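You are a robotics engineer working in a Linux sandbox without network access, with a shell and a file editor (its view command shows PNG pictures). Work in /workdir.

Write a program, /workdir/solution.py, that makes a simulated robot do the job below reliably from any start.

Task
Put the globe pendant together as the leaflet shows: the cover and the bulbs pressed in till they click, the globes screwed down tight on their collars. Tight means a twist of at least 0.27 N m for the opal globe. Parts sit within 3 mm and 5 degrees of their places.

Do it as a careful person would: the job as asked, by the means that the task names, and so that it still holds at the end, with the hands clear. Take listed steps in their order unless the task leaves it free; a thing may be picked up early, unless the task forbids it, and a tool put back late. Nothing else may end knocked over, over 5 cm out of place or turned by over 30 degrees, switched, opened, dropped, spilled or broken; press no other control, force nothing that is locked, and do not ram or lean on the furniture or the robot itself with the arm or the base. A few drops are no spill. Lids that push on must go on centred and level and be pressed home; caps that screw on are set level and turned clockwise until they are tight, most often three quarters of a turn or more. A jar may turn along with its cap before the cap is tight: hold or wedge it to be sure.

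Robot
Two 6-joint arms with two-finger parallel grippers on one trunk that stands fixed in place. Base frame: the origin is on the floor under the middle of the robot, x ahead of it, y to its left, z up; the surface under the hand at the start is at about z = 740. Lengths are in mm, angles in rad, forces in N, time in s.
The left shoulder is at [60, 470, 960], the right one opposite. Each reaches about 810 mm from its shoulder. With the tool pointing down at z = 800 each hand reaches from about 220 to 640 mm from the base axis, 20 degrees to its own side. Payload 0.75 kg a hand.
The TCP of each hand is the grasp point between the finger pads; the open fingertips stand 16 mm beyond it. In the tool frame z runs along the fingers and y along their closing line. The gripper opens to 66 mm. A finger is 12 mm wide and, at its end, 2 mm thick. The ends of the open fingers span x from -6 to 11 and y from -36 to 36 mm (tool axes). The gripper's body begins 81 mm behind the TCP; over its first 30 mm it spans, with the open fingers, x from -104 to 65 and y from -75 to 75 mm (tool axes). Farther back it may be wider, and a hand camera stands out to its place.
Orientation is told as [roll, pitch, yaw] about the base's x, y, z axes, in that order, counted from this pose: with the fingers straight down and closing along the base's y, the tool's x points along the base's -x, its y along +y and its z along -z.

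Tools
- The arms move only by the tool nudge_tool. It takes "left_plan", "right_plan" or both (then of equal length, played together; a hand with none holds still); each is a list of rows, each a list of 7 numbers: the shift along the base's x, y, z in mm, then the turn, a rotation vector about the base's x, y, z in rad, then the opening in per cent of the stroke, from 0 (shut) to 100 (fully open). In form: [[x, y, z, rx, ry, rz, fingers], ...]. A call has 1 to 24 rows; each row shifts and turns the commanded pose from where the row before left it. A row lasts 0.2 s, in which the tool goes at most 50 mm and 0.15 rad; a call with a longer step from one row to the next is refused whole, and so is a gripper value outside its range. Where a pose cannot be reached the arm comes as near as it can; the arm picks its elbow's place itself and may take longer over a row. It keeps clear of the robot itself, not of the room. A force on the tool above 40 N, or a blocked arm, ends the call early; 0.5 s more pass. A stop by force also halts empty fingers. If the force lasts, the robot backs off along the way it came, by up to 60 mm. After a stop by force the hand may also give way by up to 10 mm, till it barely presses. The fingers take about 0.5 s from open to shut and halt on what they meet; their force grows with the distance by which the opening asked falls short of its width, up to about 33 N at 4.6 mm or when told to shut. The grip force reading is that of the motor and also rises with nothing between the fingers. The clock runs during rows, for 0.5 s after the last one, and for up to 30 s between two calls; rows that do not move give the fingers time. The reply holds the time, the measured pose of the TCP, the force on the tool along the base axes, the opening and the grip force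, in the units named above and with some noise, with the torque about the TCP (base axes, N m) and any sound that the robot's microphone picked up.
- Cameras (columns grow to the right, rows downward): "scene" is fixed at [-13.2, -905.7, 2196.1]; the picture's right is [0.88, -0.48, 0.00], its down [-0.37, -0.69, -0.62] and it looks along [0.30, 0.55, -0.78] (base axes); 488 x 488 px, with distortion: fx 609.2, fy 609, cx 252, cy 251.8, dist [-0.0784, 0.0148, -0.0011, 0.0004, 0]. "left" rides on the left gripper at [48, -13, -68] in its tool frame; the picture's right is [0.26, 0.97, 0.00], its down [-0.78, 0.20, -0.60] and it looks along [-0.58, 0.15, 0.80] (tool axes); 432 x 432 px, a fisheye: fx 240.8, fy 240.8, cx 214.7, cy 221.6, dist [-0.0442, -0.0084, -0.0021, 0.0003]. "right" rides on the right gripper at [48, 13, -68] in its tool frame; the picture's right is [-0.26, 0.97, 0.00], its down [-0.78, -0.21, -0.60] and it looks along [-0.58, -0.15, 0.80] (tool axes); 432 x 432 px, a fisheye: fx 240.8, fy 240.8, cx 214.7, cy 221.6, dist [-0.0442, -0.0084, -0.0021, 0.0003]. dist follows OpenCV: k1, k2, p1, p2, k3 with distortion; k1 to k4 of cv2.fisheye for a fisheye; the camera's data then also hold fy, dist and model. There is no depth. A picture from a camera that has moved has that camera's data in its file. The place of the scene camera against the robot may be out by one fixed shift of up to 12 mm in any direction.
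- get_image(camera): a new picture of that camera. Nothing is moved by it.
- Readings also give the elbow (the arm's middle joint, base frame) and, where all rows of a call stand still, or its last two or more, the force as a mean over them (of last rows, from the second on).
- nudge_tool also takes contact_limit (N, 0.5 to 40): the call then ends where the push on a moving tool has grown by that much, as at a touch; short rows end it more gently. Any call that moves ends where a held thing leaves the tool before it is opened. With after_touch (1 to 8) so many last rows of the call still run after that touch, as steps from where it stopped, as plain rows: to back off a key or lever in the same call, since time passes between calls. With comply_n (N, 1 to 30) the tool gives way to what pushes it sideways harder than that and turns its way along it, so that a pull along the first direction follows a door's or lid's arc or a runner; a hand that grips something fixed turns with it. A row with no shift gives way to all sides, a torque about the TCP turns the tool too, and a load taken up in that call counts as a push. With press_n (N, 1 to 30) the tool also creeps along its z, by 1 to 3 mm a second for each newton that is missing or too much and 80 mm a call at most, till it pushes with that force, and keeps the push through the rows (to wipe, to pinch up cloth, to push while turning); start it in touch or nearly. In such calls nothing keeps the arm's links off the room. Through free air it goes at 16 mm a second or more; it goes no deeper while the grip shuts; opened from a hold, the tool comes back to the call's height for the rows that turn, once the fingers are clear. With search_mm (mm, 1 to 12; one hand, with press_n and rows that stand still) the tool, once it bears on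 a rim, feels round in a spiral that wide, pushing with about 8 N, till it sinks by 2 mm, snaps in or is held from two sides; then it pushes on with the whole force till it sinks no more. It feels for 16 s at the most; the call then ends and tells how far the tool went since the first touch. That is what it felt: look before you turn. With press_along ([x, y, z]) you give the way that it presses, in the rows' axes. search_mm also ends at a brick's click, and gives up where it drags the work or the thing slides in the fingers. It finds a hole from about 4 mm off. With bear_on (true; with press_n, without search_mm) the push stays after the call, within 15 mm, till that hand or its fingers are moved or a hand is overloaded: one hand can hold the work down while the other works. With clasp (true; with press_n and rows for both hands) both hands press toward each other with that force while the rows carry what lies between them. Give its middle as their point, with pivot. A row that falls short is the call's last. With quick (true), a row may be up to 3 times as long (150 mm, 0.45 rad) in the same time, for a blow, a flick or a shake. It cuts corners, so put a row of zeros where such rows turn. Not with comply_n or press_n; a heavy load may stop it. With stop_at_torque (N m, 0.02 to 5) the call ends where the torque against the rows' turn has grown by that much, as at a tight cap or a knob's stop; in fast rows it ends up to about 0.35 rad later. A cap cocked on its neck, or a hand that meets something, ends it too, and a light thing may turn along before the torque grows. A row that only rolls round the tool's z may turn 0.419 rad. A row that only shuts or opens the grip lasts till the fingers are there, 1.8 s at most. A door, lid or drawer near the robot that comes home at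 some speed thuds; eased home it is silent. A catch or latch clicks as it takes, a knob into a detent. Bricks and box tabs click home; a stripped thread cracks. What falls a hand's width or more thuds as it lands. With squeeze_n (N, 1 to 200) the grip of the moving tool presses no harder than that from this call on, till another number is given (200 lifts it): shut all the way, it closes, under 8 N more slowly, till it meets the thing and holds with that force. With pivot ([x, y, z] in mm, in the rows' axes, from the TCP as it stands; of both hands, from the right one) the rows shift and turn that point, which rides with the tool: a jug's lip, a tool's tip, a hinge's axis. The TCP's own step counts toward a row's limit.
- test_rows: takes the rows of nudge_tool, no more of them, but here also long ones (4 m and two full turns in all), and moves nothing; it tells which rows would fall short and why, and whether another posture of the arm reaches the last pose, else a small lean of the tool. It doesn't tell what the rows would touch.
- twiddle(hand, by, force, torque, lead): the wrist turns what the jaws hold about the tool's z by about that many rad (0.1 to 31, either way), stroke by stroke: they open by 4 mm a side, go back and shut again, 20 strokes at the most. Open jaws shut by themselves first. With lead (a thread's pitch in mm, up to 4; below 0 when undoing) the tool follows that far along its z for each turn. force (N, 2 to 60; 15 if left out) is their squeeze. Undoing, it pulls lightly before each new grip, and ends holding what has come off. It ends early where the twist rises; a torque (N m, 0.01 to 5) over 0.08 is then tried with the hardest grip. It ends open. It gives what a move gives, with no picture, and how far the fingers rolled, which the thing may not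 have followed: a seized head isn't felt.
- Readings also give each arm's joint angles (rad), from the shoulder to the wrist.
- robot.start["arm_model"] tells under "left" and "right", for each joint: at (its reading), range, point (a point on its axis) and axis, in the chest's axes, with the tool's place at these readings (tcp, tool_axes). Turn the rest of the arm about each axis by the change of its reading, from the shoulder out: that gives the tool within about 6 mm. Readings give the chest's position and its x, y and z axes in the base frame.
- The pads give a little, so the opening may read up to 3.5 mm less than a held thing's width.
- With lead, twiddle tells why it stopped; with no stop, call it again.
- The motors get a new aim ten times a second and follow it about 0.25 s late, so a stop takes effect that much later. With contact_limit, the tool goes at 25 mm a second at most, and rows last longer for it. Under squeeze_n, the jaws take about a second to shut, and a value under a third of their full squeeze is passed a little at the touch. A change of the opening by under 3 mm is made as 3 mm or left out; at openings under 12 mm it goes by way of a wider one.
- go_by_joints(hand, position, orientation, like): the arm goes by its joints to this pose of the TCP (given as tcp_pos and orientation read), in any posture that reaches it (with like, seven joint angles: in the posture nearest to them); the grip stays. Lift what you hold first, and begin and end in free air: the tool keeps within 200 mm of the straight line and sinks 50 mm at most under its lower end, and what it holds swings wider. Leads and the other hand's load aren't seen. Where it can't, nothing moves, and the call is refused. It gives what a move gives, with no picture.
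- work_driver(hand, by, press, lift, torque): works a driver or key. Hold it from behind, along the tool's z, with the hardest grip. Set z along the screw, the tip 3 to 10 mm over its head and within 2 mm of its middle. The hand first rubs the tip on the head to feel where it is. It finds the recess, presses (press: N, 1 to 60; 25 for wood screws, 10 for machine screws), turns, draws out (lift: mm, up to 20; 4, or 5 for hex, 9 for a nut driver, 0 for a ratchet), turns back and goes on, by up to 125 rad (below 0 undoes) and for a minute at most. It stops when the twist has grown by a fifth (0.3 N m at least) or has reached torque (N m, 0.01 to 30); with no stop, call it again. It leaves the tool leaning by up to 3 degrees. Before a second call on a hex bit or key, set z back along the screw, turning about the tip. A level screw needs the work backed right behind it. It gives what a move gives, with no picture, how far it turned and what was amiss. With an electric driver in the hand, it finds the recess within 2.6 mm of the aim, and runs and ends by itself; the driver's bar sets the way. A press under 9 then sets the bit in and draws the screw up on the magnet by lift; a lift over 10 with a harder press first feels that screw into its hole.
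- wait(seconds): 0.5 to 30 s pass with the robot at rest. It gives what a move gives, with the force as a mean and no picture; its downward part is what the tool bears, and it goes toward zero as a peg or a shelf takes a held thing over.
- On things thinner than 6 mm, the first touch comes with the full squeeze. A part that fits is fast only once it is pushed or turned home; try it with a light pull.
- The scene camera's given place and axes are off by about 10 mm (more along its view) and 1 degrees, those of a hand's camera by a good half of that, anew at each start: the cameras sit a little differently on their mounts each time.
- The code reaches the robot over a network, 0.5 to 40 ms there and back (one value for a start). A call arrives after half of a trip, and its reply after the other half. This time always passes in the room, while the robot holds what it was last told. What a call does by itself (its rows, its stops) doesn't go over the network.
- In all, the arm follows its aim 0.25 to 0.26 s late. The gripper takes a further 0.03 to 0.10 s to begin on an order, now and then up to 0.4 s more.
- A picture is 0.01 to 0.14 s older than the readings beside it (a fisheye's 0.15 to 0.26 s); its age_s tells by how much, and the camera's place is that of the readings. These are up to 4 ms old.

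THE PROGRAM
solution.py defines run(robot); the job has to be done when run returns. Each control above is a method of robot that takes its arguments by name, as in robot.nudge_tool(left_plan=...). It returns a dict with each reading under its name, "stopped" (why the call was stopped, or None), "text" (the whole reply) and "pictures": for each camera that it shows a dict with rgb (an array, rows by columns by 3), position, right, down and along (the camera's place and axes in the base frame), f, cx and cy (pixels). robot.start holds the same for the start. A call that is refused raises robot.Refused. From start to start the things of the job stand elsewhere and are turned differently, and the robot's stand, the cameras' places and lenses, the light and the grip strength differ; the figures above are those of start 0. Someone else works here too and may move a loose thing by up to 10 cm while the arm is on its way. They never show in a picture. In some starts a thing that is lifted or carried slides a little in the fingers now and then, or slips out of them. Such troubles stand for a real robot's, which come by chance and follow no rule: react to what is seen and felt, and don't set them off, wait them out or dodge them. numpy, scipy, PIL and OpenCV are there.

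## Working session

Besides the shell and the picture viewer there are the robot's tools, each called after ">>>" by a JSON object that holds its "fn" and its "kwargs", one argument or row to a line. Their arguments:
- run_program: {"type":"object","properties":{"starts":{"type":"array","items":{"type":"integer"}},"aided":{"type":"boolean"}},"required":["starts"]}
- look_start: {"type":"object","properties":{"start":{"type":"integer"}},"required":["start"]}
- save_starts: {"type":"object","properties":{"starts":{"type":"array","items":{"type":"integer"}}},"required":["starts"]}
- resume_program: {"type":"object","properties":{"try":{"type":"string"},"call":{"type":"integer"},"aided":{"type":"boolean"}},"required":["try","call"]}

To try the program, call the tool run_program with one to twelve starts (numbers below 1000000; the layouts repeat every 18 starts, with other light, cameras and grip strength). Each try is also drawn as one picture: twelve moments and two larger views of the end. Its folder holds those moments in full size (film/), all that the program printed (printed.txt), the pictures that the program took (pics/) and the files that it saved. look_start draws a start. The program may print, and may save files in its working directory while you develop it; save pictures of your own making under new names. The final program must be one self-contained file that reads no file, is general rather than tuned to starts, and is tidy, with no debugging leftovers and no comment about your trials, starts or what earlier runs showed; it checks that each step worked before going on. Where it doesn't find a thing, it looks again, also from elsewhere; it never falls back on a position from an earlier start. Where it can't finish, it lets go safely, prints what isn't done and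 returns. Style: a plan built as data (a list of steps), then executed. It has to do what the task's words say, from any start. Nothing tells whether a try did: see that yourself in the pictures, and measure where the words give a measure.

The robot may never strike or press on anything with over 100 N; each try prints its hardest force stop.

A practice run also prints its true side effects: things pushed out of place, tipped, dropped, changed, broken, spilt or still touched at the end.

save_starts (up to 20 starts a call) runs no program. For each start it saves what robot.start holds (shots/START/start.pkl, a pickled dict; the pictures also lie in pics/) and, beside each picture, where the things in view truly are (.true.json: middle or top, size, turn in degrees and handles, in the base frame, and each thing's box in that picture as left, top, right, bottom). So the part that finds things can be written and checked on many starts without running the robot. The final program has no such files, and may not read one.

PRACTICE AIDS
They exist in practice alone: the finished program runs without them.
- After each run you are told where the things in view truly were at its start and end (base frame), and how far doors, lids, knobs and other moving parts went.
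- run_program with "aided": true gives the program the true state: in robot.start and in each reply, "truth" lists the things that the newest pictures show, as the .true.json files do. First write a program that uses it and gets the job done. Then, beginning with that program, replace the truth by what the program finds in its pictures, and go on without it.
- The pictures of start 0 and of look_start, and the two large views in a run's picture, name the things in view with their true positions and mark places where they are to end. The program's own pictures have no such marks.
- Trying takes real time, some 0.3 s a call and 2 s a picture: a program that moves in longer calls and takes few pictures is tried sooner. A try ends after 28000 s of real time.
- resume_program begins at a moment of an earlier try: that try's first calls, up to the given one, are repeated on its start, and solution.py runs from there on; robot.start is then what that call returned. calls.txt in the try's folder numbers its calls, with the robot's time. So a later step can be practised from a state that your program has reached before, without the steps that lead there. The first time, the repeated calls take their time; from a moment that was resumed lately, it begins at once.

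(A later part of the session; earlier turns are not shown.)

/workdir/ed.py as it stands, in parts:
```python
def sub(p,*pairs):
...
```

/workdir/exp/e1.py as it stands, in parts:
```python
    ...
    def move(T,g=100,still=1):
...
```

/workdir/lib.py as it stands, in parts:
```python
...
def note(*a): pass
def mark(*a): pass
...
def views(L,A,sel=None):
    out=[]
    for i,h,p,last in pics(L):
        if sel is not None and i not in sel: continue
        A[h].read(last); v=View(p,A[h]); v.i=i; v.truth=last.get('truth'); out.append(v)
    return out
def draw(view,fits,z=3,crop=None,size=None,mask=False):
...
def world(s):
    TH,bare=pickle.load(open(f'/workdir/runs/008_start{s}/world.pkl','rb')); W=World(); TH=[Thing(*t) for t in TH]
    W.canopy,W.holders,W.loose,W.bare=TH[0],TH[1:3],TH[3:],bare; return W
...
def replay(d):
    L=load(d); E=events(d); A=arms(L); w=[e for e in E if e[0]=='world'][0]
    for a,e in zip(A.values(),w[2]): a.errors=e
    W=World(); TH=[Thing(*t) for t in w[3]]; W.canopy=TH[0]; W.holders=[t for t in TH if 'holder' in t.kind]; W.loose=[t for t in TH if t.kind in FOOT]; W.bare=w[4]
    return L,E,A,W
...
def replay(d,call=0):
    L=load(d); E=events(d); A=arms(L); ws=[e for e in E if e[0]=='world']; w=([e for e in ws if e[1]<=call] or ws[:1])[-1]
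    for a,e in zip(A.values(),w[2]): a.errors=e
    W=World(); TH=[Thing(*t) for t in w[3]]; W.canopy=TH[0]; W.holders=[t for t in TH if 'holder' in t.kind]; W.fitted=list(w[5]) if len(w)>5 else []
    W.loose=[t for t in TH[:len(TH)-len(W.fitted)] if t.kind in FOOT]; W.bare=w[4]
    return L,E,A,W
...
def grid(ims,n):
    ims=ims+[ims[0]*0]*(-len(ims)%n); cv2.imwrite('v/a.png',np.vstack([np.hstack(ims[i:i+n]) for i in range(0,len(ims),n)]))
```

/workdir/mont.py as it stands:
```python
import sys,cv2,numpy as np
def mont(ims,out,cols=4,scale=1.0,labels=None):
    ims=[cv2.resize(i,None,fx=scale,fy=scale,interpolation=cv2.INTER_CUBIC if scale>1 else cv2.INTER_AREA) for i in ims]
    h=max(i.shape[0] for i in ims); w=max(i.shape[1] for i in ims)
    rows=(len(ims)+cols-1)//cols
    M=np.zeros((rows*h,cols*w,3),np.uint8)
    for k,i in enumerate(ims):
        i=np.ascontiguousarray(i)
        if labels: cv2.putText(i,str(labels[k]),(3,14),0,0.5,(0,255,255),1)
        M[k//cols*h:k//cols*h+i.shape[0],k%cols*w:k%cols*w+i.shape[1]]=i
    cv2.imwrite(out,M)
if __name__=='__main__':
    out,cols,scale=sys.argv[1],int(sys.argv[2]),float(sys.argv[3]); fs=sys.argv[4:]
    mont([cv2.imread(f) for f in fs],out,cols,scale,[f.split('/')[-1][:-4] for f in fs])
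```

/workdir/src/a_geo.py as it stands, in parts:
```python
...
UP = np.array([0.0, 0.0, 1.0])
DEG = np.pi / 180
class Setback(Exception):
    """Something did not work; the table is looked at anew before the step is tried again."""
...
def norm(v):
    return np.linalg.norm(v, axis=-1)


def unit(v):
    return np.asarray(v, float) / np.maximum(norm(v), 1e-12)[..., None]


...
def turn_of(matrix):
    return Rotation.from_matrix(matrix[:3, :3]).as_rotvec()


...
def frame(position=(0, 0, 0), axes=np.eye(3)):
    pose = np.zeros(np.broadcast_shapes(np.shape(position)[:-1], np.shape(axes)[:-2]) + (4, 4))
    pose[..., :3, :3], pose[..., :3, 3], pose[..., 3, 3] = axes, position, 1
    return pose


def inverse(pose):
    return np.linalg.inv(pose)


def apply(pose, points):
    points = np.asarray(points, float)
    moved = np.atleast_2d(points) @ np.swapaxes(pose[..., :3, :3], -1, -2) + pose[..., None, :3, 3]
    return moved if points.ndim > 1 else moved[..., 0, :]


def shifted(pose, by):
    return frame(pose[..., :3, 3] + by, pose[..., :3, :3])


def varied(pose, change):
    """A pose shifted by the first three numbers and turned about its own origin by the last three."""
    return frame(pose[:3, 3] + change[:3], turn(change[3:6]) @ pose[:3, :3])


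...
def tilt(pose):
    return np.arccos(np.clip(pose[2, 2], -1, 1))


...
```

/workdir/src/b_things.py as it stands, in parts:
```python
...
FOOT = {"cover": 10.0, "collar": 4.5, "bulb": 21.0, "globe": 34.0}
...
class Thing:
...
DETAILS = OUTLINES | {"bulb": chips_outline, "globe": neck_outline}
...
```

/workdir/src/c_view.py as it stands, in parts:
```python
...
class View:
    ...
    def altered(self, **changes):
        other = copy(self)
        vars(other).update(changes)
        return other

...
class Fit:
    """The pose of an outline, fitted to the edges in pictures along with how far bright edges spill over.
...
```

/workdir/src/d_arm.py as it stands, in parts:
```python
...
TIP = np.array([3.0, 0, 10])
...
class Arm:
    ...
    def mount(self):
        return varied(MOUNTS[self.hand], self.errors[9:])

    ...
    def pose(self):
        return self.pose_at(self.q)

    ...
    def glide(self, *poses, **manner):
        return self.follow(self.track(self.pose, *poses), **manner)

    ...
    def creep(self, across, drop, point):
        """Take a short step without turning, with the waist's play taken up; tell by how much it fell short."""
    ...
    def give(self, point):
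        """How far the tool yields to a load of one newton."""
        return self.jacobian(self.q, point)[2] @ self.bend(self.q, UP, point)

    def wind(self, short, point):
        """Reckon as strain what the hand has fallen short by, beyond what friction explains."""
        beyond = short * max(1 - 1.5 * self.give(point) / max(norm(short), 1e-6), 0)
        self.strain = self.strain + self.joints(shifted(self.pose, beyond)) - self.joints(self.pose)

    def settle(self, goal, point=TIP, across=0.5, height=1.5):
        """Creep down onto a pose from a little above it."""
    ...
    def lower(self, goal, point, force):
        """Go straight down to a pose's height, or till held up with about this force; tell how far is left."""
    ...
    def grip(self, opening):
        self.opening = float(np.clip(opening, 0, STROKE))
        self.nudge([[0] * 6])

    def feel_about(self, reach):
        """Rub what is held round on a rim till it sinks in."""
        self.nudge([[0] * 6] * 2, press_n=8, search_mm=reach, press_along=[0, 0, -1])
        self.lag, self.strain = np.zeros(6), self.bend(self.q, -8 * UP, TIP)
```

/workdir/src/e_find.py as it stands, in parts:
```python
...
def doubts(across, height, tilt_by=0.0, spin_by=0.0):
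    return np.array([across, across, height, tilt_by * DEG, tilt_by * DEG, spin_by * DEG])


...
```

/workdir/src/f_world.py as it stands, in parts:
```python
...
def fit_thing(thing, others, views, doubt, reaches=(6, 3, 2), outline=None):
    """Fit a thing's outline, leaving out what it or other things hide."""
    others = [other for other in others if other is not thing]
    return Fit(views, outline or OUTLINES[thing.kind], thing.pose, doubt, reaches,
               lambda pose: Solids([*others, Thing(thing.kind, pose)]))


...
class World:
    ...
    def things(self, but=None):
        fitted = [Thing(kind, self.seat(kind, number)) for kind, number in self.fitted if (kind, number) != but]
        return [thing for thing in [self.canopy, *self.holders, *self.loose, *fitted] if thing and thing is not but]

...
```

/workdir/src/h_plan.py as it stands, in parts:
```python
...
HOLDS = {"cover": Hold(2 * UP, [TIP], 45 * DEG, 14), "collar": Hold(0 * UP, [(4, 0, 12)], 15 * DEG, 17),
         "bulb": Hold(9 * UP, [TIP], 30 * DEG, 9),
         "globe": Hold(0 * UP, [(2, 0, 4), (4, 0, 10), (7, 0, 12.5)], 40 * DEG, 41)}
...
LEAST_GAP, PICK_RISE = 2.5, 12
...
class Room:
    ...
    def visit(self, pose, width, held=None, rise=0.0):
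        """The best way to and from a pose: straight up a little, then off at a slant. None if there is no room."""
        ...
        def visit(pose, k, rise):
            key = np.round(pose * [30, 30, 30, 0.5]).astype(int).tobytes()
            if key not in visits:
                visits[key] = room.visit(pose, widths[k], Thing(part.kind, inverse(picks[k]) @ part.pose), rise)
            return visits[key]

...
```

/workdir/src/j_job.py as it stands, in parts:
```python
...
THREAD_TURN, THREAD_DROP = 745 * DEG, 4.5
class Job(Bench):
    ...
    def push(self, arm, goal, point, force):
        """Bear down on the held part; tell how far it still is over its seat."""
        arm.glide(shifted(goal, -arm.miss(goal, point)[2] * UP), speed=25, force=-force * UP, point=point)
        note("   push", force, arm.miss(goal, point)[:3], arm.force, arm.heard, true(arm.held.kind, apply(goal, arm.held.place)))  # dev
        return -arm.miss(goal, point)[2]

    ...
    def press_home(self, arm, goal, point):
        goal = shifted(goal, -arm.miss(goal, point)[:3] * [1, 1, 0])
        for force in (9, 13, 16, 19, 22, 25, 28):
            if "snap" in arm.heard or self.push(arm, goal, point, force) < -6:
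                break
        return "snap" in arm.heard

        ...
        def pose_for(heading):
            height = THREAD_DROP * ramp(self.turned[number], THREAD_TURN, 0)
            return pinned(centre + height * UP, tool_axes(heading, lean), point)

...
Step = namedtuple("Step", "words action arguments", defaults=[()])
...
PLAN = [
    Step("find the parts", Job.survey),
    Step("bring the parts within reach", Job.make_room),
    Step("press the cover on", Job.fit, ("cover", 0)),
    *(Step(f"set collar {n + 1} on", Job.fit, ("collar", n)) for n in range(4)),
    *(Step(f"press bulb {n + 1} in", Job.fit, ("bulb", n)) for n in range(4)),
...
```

View /workdir/v/a.png

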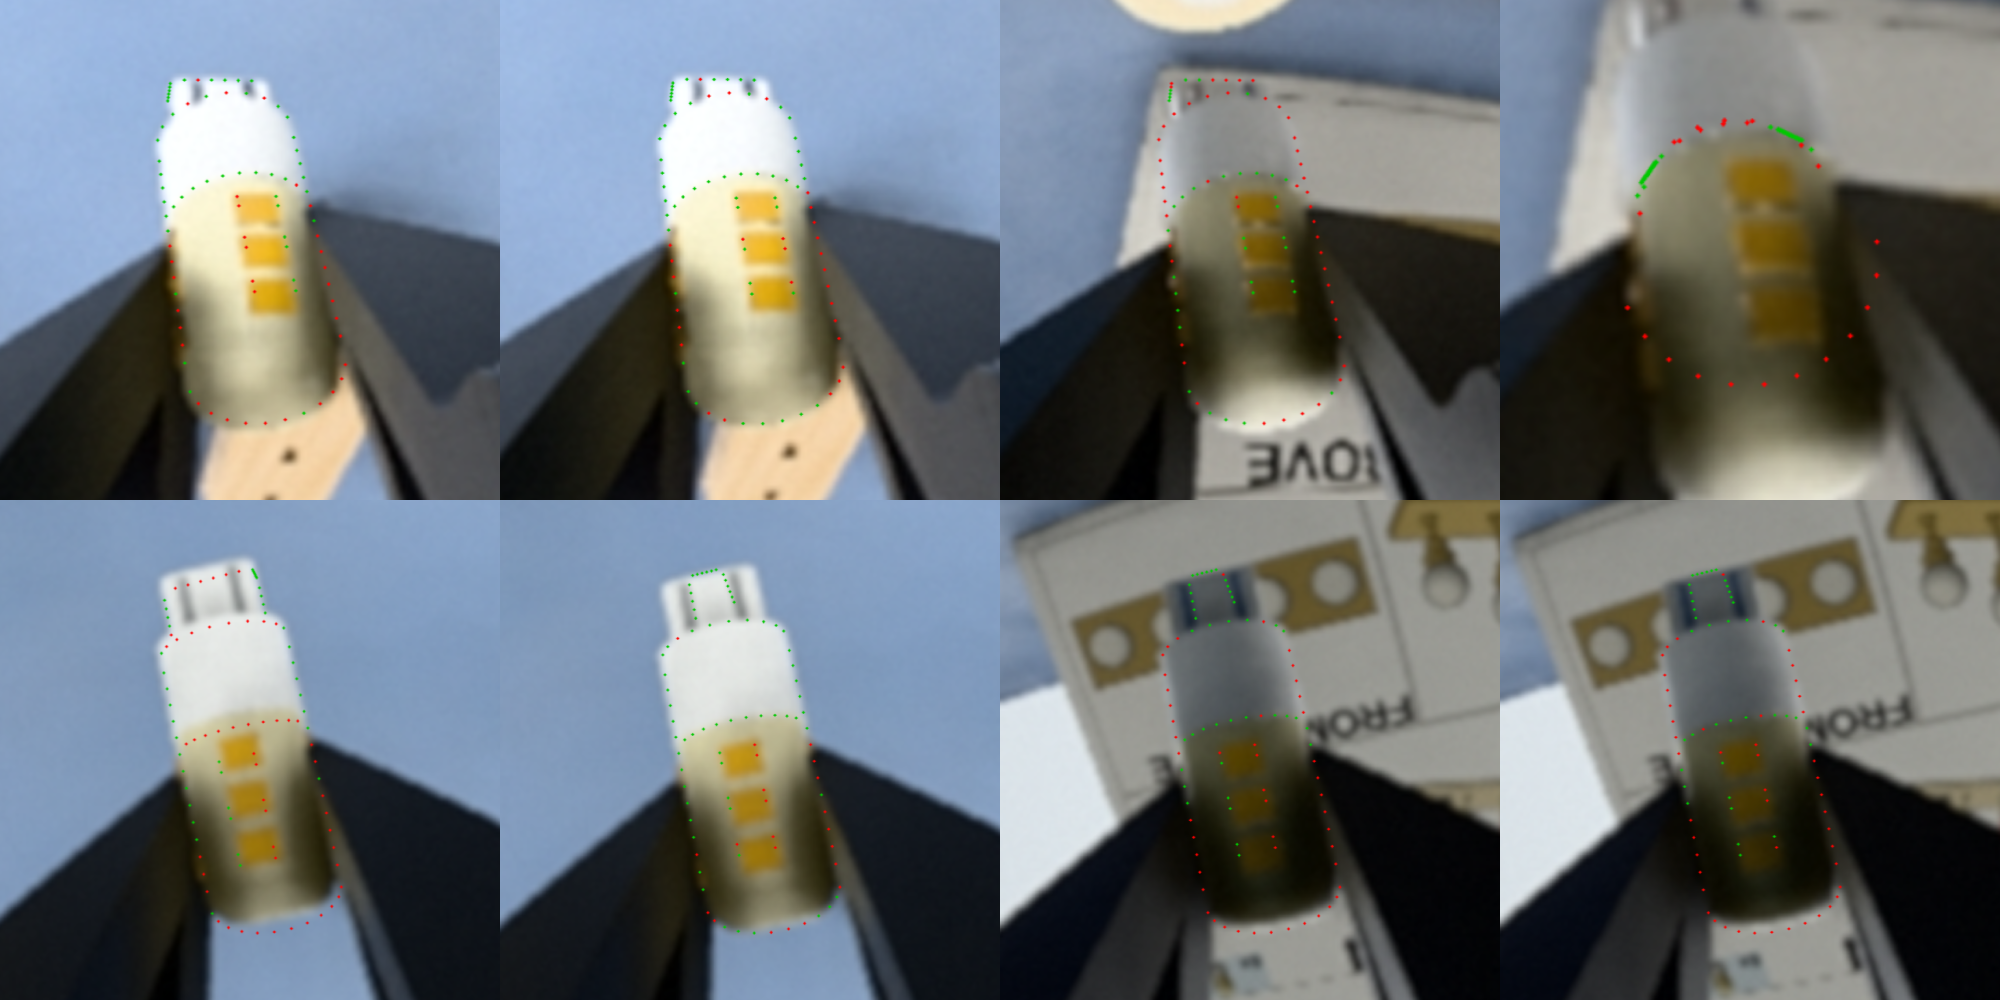

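```bash
cd /workdir && cat > th2.py <<'E'
from lib import *
kind=sys.argv[1]; res={}
for run in sys.argv[2:]:
    run=run.replace('_','_start'); L,E,A,W=replay(run); last=-99
    for e in E:
        if e[0]=='held' and e[2]==kind:
            v=views(L,A,[e[1]])[0]
            first=e[1]-last>7; last=e[1]
            if first: P={l:e[3] for l in (.4,1,3)}; print()
            s='%s %4d'%(run[9:],e[1]+1)
            for l in P:
                w=[v.altered(pose=v.arm.mount(),clear=v.lens,leniency=l)]
                doubt=np.r_[1.5,.5,1.5,(1.5+3*np.abs(P[l][:3,2])*(kind=='bulb'))*DEG]
                f=max((Fit(w,DETAILS[kind],P[l],doubt,r) for r in ((3,2),(10,5,3,2))),key=lambda f:f.sure)
                d=inverse(P[l])@f.pose
                s+=' | %s %s %.2f'%(apply(d,-FOOT[kind]*UP)+FOOT[kind]*UP,turn_of(d)/DEG,f.support); P[l]=f.pose
                if not first: res.setdefault(l,[]).append([norm(apply(d,-FOOT[kind]*UP)[:2]),abs(d[2,3]),tilt(d)/DEG,abs(turn_of(d)[2]/DEG),f.support])
            print(s)
np.set_printoptions(precision=2)
for l in res: print(l,np.mean(res[l],0),np.max(res[l],0),np.min(res[l],0)[-1])
E
python3 th2.py bulb 016_2 016_3 016_14 016_17 012_3; python3 th2.py cover 016_2 016_3 016_14 016_17 012_3 | tail -3;  python3 th2.py collar 016_2 016_3 016_14 016_17 012_3 | tail -3
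```

```text
2  683 | [ 0.1  0.5 -1.1] [ 0.9 -0.4  1.2] 0.74 | [ 0.   0.6 -1.1] [ 0.8 -0.   0.8] 0.76 | [ 0.   0.6 -1.1] [ 0.9 -0.2  1. ] 0.80
2  687 | [ 0.  -0.6  0.6] [ 0.3  0.2 -1.4] 0.68 | [ 0.1 -0.6  0.6] [ 0.2 -0.1 -1.2] 0.72 | [-0.1 -0.5  0.5] [-0.   0.4 -1.8] 0.76
2  690 | [-0.  -0.   0.1] [ 0.4  0.2 -0.2] 0.77 | [ 0.  -0.1  0.2] [ 0.4  0.2 -0.2] 0.75 | [ 0.  -0.2  0.3] [ 0.5  0.3 -0.4] 0.80

2  706 | [ 0.1 -1.  -1.7] [-0.5  0.5 -1.8] 0.72 | [ 0.1 -1.  -1.7] [-0.4  0.5 -1.6] 0.69 | [ 0.  -1.  -1.7] [-0.4  0.6 -1.9] 0.79

3  673 | [ 0.4 -0.6  0.3] [-0.7 -0.1 -0.2] 0.61 | [ 0.2 -0.4 -0. ] [-0.6 -0.1  0.1] 0.70 | [ 0.2 -0.3 -0.1] [-0.8 -0.2  0.3] 0.76
3  677 | [ 0.6 -0.1  0.5] [ 0.3 -0.8  1.9] 0.65 | [ 0.7 -0.3  0.8] [ 0.2 -0.9  2. ] 0.69 | [ 0.8 -0.3  0.8] [ 0.2 -0.9  1.6] 0.70
3  680 | [-0.1  0.  -0.1] [-0.1  0.1 -0.1] 0.62 | [ 0. -0. -0.] [ 0.   0.1 -0.3] 0.64 | [-0. -0. -0.] [-0.   0.2 -0.3] 0.66

3  704 | [ 1.4 -0.8  0.7] [-0.1 -1.1  1.9] 0.54 | [ 1.5 -0.9  0.7] [-0.1 -1.1  1.8] 0.57 | [ 1.4 -0.8  0.7] [-0.1 -1.1  1.8] 0.62

3  770 | [ 0.4 -0.  -0.2] [-0.2 -1.1 -1. ] 0.79 | [ 0.4 -0.  -0.2] [-0.2 -1.1 -1.2] 0.82 | [ 0.4 -0.1 -0.3] [-0.2 -1.  -1.2] 0.81
3  773 | [-0.1  0.4  0.1] [-0.   0.1 -0.4] 0.67 | [-0.1  0.4  0.1] [-0.1  0.  -0.2] 0.69 | [-0.1  0.4  0.1] [-0.  0. -0.] 0.72
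3  776 | [-0.1 -0.2 -0. ] [-0.3  0.3  0.6] 0.76 | [-0.1 -0.1 -0. ] [-0.2  0.3  0.8] 0.72 | [-0.1  0.   0. ] [-0.1  0.3  0.6] 0.78

3  796 | [0.  0.1 0.1] [-0.  -0.2 -0.8] 0.76 | [0.  0.3 0.2] [ 0.  -0.  -0.8] 0.72 | [-0.   0.5  0.2] [ 0.2  0.1 -0.6] 0.72

3  858 | [ 0.5 -0.4 -0.2] [-0.2 -1.   1.2] 0.68 | [ 0.5 -0.3 -0.3] [-0.3 -0.9  1.1] 0.72 | [ 0.4 -0.2 -0.3] [-0.4 -0.9  1.1] 0.74
3  862 | [ 0.1  0.3 -0. ] [-0.  -0.4 -0.9] 0.63 | [0.1 0.2 0. ] [-0.1 -0.3 -1.7] 0.67 | [ 0.1  0.1 -0.1] [-0.3 -0.2 -1.8] 0.74
3  865 | [-0.1 -0.3 -0. ] [-0.6  0.3 -0.5] 0.55 | [-0.1 -0.1 -0.1] [-0.4  0.2 -0.1] 0.62 | [-0.1  0.  -0.1] [-0.3  0.1 -0.4] 0.73

3  942 | [ 0.  -1.   1.3] [-1.  -0.6  1.6] 0.71 | [ 0.  -1.   1.3] [-1.  -0.6  1.7] 0.73 | [ 0.5 -0.1  0.4] [-0.2 -0.9  1.7] 0.74
3  946 | [-0.3 -0.5  0.1] [-0.6  0.4 -0.5] 0.64 | [-0.3 -0.5  0.1] [-0.6  0.4 -0.6] 0.65 | [-0.8 -1.2  1. ] [-1.2  0.6 -1.7] 0.68

14  353 | [-0.  -0.3  0.5] [-0.3  0.4  1.4] 0.75 | [-0.  -0.2  0.5] [-0.2  0.5  1.5] 0.77 | [-0.  -0.2  0.5] [-0.2  0.5  1.4] 0.80
14  357 | [ 0.7 -1.9  0.9] [-1.2 -1.  -0.7] 0.54 | [ 0.6 -2.   0.8] [-1.4 -1.  -0.9] 0.58 | [ 0.7 -0.6  0.8] [-0.1 -1.3 -1.6] 0.56
14  360 | [-0.2  1.   0.1] [ 0.6  0.  -0.5] 0.55 | [-0.1  1.   0.2] [ 0.7 -0.1 -0.5] 0.58 | [-0.2 -0.2  0.1] [-0.4  0.4 -0.4] 0.63

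14  385 | [ 0.9 -0.3  0.6] [ 0.3 -1.5 -0.6] 0.58 | [ 0.9 -0.3  0.6] [ 0.3 -1.5 -0.6] 0.64 | [ 0.6 -0.2  0.5] [ 0.1 -1.1 -0.7] 0.67

14  411 | [ 0.4 -1.2  0.5] [-0.6 -0.6  1.3] 0.69 | [ 0.4 -1.1  0.5] [-0.6 -0.6  1.2] 0.70 | [ 0.4 -1.   0.3] [-0.6 -0.4  1.1] 0.73

14  569 | [-0.1 -0.4  0.5] [-0.6  0.6  0.8] 0.64 | [-0.1 -0.5  0.5] [-0.7  0.6  1.6] 0.69 | [-0.1 -0.5  0.6] [-0.7  0.6  1.7] 0.75
14  572 | [ 1.9 -2.   1.4] [-0.4 -2.9  0.4] 0.49 | [ 1.9 -2.1  1.4] [-0.4 -3.   0. ] 0.51 | [ 1.9 -2.   1.4] [-0.6 -3.  -0.1] 0.54

17  370 | [-0.1  0.1 -0.6] [-0.  -0.2  1.5] 0.63 | [-0.   0.1 -0.5] [-0.  -0.3  1.7] 0.68 | [-0.   0.1 -0.6] [ 0.  -0.3  1.7] 0.68
17  374 | [ 0.3 -0.2  0.4] [-0.4 -0.7 -0.9] 0.67 | [ 0.3 -0.2  0.4] [-0.3 -0.7 -0.8] 0.70 | [ 0.3 -0.1  0.4] [-0.4 -0.6 -0.9] 0.71
17  377 | [-0.   0.  -0.1] [-0.3  0.3 -0.9] 0.65 | [-0.   0.1 -0.2] [-0.3  0.2 -0.9] 0.71 | [-0.   0.1 -0.2] [-0.4  0.3 -0.9] 0.69

17  398 | [ 0.5 -1.2  0.4] [-0.9 -0.1  0.1] 0.65 | [ 0.5 -1.2  0.4] [-0.8 -0.2  0.4] 0.68 | [ 0.4 -1.2  0.4] [-0.9 -0.2  0.3] 0.69

17  419 | [ 0.6 -0.9  0.1] [-0.8 -1.   2.9] 0.67 | [ 0.5 -0.8  0.1] [-0.7 -0.8  2.9] 0.69 | [ 0.6 -0.7  0.1] [-0.5 -1.   2.8] 0.69

17  547 | [ 0.   0.4 -1.2] [-0.1 -0.1 -2.1] 0.75 | [-0.   0.3 -1.2] [-0.2 -0.1 -2.1] 0.75 | [-0.   0.2 -1.1] [-0.1 -0.2 -2.3] 0.80
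17  550 | [0.4 0.1 0.2] [ 0.2 -0.8 -1.3] 0.37 | [ 0.4  0.3 -0.1] [ 0.4 -0.8 -1.3] 0.47 | [ 0.4  0.2 -0.3] [ 0.6 -0.8 -1.3] 0.54

3  349 | [ 0.2 -0.2 -0.3] [-0.5  0.1  0.1] 0.62 | [ 0.2 -0.2 -0.3] [-0.5  0.   0.2] 0.70 | [ 0.2 -0.2 -0.4] [-0.5 -0.2  1.2] 0.80
3  353 | [ 0.6 -0.3  0.8] [ 0.  -0.8  4.5] 0.64 | [ 0.6 -0.3  0.8] [ 0.1 -0.8  4.6] 0.66 | [ 0.6 -0.3  0.8] [-0.  -0.7  3.7] 0.67
3  357 | [-0.2 -0.  -0.1] [0.2 0.5 0.9] 0.66 | [-0.2 -0.  -0.1] [0.2 0.5 0.9] 0.71 | [-0.2 -0.  -0.1] [0.2 0.4 0.8] 0.73

3  486 | [ 0.4 -0.5  0.2] [-0.3 -0.5  2.8] 0.74 | [ 0.4 -0.5  0.2] [-0.4 -0.5  2.5] 0.76 | [ 0.4 -0.5  0.2] [-0.5 -0.3  2.5] 0.77
3  490 | [ 0.1 -0.3  0.3] [ 0.3 -0.2 -0.4] 0.63 | [ 0.1 -0.2  0.3] [ 0.3 -0.2 -0.2] 0.71 | [ 0.1 -0.   0.2] [ 0.4 -0.4 -0.1] 0.73
3  494 | [ 0.4 -0.1  0.9] [-0.2 -0.4  1. ] 0.35 | [ 0.4 -0.2  1. ] [-0.1 -0.6  1.5] 0.44 | [ 0.5 -0.2  1.1] [-0.2 -0.6  1.4] 0.53

3  508 | [-0.6 -0.1  0.1] [-0.7  1.   0.1] 0.18 | [ 0.5 -0.1  0.2] [-0.5 -0.8 -0.4] 0.31 | [ 0.5 -0.1  0.1] [-0.5 -0.8 -0.7] 0.37

3  533 | [-0.4  0.8 -0.5] [-0.2 -0.3 -0.5] 0.27 | [-0.5  0.9 -0.8] [-0.7 -0.3 -0.2] 0.38 | [-0.5  0.9 -0.8] [-0.4 -0.4  1.1] 0.45

3  556 | [-0.6  1.  -0. ] [ 0.5 -1.1  0.2] 0.12 | [-1.   0.7  0.2] [-0.4  0.2 -0.9] 0.16 | [-0.9 -0.1  0.6] [-0.9  1.1 -1.7] 0.22
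0.4 [0.6  0.36 0.71 0.96 0.6 ] [2.81 1.41 2.95 4.5  0.77] 0.3488372093023256
1 [0.6  0.38 0.71 0.99 0.64] [2.84 1.4  3.03 4.59 0.75] 0.4418604651162791
3 [0.52 0.42 0.73 1.05 0.68] [2.73 1.34 3.02 3.74 0.8 ] 0.5348837209302325
0.4 [0.31 0.22 0.76 0.34 0.71] [1.28 1.34 4.15 0.76 0.92] 0.38571428571428573
1 [0.31 0.23 0.78 0.25 0.73] [1.36 1.45 4.5  0.62 0.92] 0.44285714285714284
3 [0.22 0.11 0.43 0.18 0.76] [0.7  0.34 1.27 0.56 0.92] 0.42857142857142855
0.4 [0.09 0.1  0.2  0.02 0.94] [0.3  0.55 1.34 0.07 1.  ] 0.881578947368421
1 [0.1  0.1  0.2  0.02 0.94] [0.3  0.54 1.34 0.07 1.  ] 0.881578947368421
3 [0.1  0.11 0.2  0.02 0.94] [0.3  0.54 1.33 0.07 1.  ] 0.881578947368421
```

```bash
cd /workdir && python3 - <<'E'
from lib import *
L,E,A,W=replay('016_start3',900); ims=[]
for c,p in ((996,[328.1,-2.7,761]),(964,[328.1,-2.7,761]),(912,[631.1,-95.3,761]),(920,[631.1,-95.3,761])):
    v=views(L,A,[c-1])[0]
    for l in (0,1):
        w=v.altered(leniency=l)
        f=fit_thing(Thing('bulb',frame(p)),[],[w],doubts(4,1,1,3),(20,10,5,3,2)); print(c,l,f.place,f.support)
        print([round(fit_thing(Thing('bulb',frame(np.add(p,d))),[],[w],doubts(4,1,1,3),(20,10,5,3,2)).support,2) for d in ([25,0,0],[-25,0,0],[0,25,0],[0,-25,0])])
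        ims.append(draw(w,[f],5,30,400))
grid(ims,4)
E
```

```text
996 0 [339.  -11.3 762.5] 0.3181818181818182
[np.float64(0.14), np.float64(0.14), np.float64(0.09), np.float64(0.11)]
996 1 [327.5  -1.8 759.9] 0.7954545454545454
[np.float64(0.18), np.float64(0.32), np.float64(0.2), np.float64(0.41)]
964 0 [328.   -3.3 760.6] 0.5227272727272727
[np.float64(0.11), np.float64(0.21), np.float64(0.2), np.float64(0.09)]
964 1 [328.1  -3.2 760.6] 0.7954545454545454
[np.float64(0.25), np.float64(0.32), np.float64(0.27), np.float64(0.14)]
912 0 [631.1 -94.4 762.4] 0.5227272727272727
[np.float64(0.05), np.float64(0.06), np.float64(0.36), np.float64(0.48)]
912 1 [631.1 -94.6 762.5] 0.7954545454545454
[np.float64(0.11), np.float64(0.3), np.float64(0.59), np.float64(0.84)]
920 0 [631.1 -94.4 762.2] 0.5681818181818182
[np.float64(0.07), np.float64(0.08), np.float64(0.34), np.float64(0.59)]
920 1 [631.  -94.5 762.2] 0.7954545454545454
[np.float64(0.18), np.float64(0.18), np.float64(0.52), np.float64(0.77)]
```

View /workdir/v/a.png

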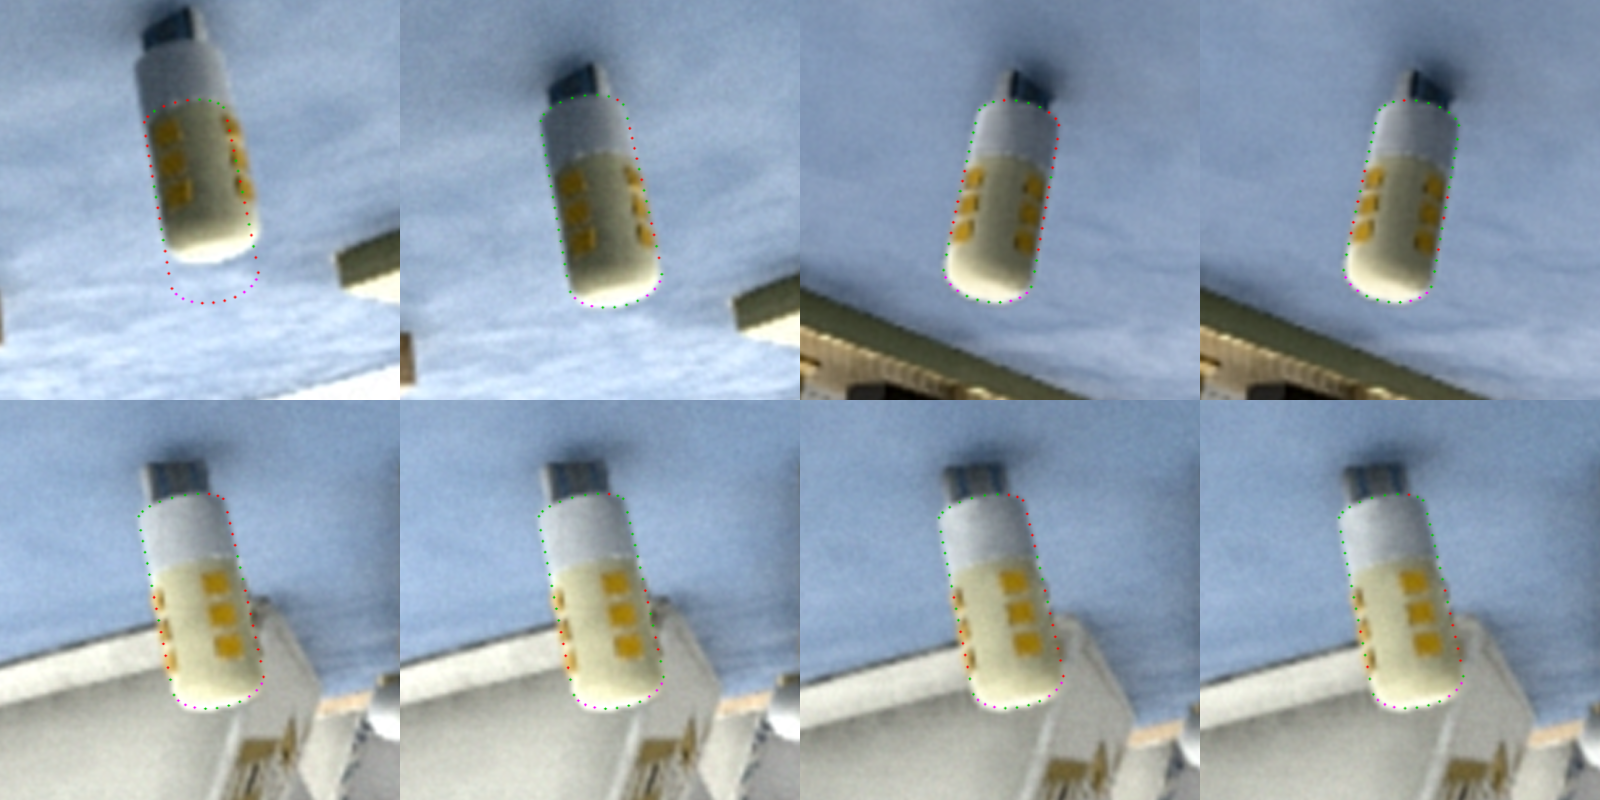

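```bash
cd /workdir && cat ed.py && python3 - <<'E'
from ed import sub
sub('a', 'least_squares, lsq_linear', 'least_squares')
sub('d',
'''        self.force = np.array(reply[self.hand + "_force"])  # dev
        self.moment = np.array(reply[self.hand + "_moment"])
''','''        self.force, self.moment = np.array(reply[self.hand + "_force"]), np.array(reply[self.hand + "_moment"])
''',
'''            self.lag, self.strain = np.zeros(6), np.zeros(6)
            raise Setback(f"the {self.hand} arm was stopped: {reply['stopped']}")
''','''            self.lag, self.strain = np.zeros(6), np.zeros(6)
            if "search_mm" not in options:
                raise Setback(f"the {self.hand} arm was stopped: {reply['stopped']}")
''',
('    def wind(self, short, point):','    def grip(self, opening):'),
'''    def lower(self, goal, point=TIP, gate=0.0, across=1.0, way=UP):
        """Creep down along a way to a pose, or till something holds the hand up; tell how far is left.

        At the gate's height over the pose the hand lingers till it is no more than so far off to the side.
        It never rises, for friction makes the tool stray whenever the joints turn back.
        """
        for _ in range(40):
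            miss = self.miss(goal, point)[:3]
            aside, left = (miss - way * miss[2] / way[2])[:2], -miss[2]
            if norm(aside) > across and gate - 1.5 < left < gate + 3:
                across, drop = across + 0.15, max(0.6 * (left - gate), 0.3)
            elif left > 0.5:
                drop = min(0.6 * (left + self.give(point)), 4)
            else:
                break
            short = self.creep(0.6 * np.clip(aside, -5, 5) - drop * way[:2] / way[2], drop, point)
            note("   lower", self.miss(goal, point)[:3], self.force, "%.1f" % drop)  # dev
            if self.force[2] > FRICTION + 2.5 and -short[2] > 0.3 * drop:
                break
        return -self.miss(goal, point)[2]

    def relax(self):
        """Stop pressing on whatever the hand bears on."""
        if self.strain.any():
            self.glide(self.pose, speed=50)
        for _ in range(5):
            if self.force[2] > FRICTION:
                self.creep((0, 0), -0.6 * min(self.force[2] - 1, 8) * self.give(TIP), TIP)

''',
'''STROKE = 66.0
''','''STROKE = 66.0
FRICTION = 3.5  # N: what the force reading shows while a hand sinks through free air
''')
sub('h','''def lean_of(pose):''','''def way_up(pose):
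    """The steepest way in which open fingers can leave a part."""
    return unit(UP - pose[2, 1] * pose[:3, 1])


def lean_of(pose):''',
'upward = unit(UP - pose[2, 1] * pose[:3, 1])','upward = way_up(pose)')
sub('g','''    fits = [(view, fit_thing(part, things, [view], doubt, (12, 6, 3, 2))) for view in views]
''','''    views = [view.altered(leniency=float(part.kind == "bulb")) for view in views]
    fits = [(view, fit_thing(part, things, [view], doubt, (8, 5, 3, 2))) for view in views]
''')
sub('i',
'''        fit = fit_thing(part, self.world.things(), [view], doubts(4, 1, 1, 3), (20, 10, 5, 3, 2))
''','''        views = [view.altered(leniency=1.0 if part.kind == "bulb" else 0.2)]
        fit = max((fit_thing(part, self.world.things(), views, doubts(4, 1, 1, 3), reaches)
                   for reaches in ((7, 4, 2), (20, 10, 5, 3, 2))), key=lambda fit: fit.sure)
''',
'if fit.support < 0.4 or norm(fit.place - part.place) > 9','if fit.support < 0.45 or norm(fit.place - part.place) > 9',
('        views = [view.altered(pose=arm.mount(), clear=view.lens, leniency=0.4)]','        return Thing(held.kind, arm.pose @ arm.held.pose)'),
'''        views = [view.altered(pose=arm.mount(), clear=view.lens, leniency=2.0)]
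        doubt = np.r_[1.5, 0.5, 1.5, (1.5 + 3 * np.abs(held.axis) * (held.kind == "bulb")) * DEG]
        firm = Fit(views, outline, held.pose, doubt * (0.12 if held.sure else 0.6), (5, 3, 2))
        guesses = [held.pose]
        if firm.support < 0.6:
            guesses += [varied(frame(TIP), [x, 0, z, 0, angle, 0]) @ frame(-TIP) @ held.pose
                        for x, z, angle in product((-8, -4, 0, 4), (-4, 0, 4, 8), np.arange(-3, 4) * 0.2)]
        slid = max((Fit(views, outline, guess, doubt * [2, 1, 2, 1, 3, 1], (10, 5, 3, 2)) for guess in guesses),
                   key=lambda fit: fit.hits * fit.support)
        fit = slid if slid.hits > 1.2 * firm.hits and slid.support > max(firm.support + 0.1, 0.5) else firm
        note("held", fit.place - held.place, turn_of(fit.pose @ inverse(held.pose)) / DEG, fit.support, firm.hits, slid.hits, "w", arm.width, "SLID" * (fit is slid))  # dev
        mark("held", held.kind, held.pose, fit.pose)  # dev
        arm.held = Thing(held.kind, fit.pose, fit.support)
''',
('        arm.settle(shifted(visit.way_out[0], -4 * UP), across=1.2, height=5)','            raise Setback(f"the fingers did not get round'),
'''        if arm.lower(visit.pose, gate=PICK_RISE + 7, across=1.5, way=way_up(visit.pose)) > 3.5:
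''',
'''        arm.lower(shifted(goal, -2 * UP), arm.held.place, 2)
        part.pose = arm.pose @ arm.held.pose
''','''        arm.lower(shifted(goal, -2.5 * UP), arm.held.place, across=9)
        part.pose, part.inspected = arm.pose @ arm.held.pose, tilt(move.goal) < 0.1
''')
sub('j',
'''        arm.settle(visits[0].pose, across=1.2, height=2.5)
''','''        arm.lower(visits[0].pose, across=1.5)
''',
('        arm.settle(shifted(goal, (HOLDS[kind].rise + 2.5) * UP), point)','            arm.feel_about(search)'),
'''        if arm.lower(goal, point, HOLDS[kind].rise + 2, 0.6 if kind == "bulb" else 0.9) > depth and search:
''',
'''        for force in (9, 13, 16, 19, 22, 25, 28):
            if "snap" in arm.heard or self.push(arm, goal, point, force) < -6:
''','''        for force in range(9, 43, 3):
            if "snap" in arm.heard or norm(arm.force) > 33 or self.push(arm, goal, point, force) < -6:
''',
'for search in (0, 3, 5):','for search in (0, 0, 4) if kind == "collar" else (3, 3, 5):',
'''            arm.settle(pose_for(heading), point, across=1.0, height=2.0)
''','''            arm.lower(shifted(pose_for(heading), 1.5 * UP), point, across=1.2)
''')
E
grep -n "settle\|\.wind" src/*.py
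```

```text
def sub(p,*pairs):
    p=p if '/' in p else [f for f in __import__('glob').glob(f'/workdir/src/{p}_*.py')][0]
    t=open(p).read()
    for a,b in zip(pairs[::2],pairs[1::2]):
        if isinstance(a,tuple):
            i=t.index(a[0]); j=t.index(a[1],i) if a[1] else len(t); t=t[:i]+b+t[j:]
        else:
            assert a in t,(p,a); t=t.replace(a,b)
    open(p,'w').write(t)
```

```bash
cd /workdir && python3 - <<'E'
from ed import sub
sub('j','for search in (0, 0, 4) if kind == "collar" else (3, 3, 5):','for search in (3, 3, 5) if kind in CLICKING else (0, 0, 4):',
'(kind in ("collar", "globe") or self.press_home(arm, goal, foot))','(kind not in CLICKING or self.press_home(arm, goal, foot))',
'THREAD_TURN, THREAD_DROP = 745 * DEG, 4.5\n','CLICKING = ("cover", "bulb")\nTHREAD_TURN, THREAD_DROP = 745 * DEG, 4.5\n')
E
cat build.py; cat > exp/g1.py <<'E'
PLAN[2:-1] = [s for n in (0, 3) for s in (Step(f"collar {n}", Job.fit, ("collar", n)), Step(f"bulb {n}", Job.fit, ("bulb", n)), Step(f"globe {n}", Job.fit, ("globe", n)), Step(f"screw {n}", Job.screw, (n,)))]
E
python3 build.py all exp/g1.py
```

```text
import sys,glob,os
args=sys.argv[1:]
final='final' in args
if final or not args or args[0]=='all':
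    extra=[a for a in args if a not in('final','all')]
    args=[os.path.basename(f)[:-3] for f in sorted(glob.glob('src/[a-y]_*.py'))]+extra+([] if final else ['z_dev'])
out=''
for f in args:
    t=open(f if '/' in f else f'src/{f}.py').read()
    if final: t='\n'.join(l for l in t.split('\n') if not l.endswith('# dev'))
    out+=('\n\n' if out else '')+t.strip('\n')+'\n'
open('solution.py','w').write(out)
compile(out,'solution.py','exec')
```

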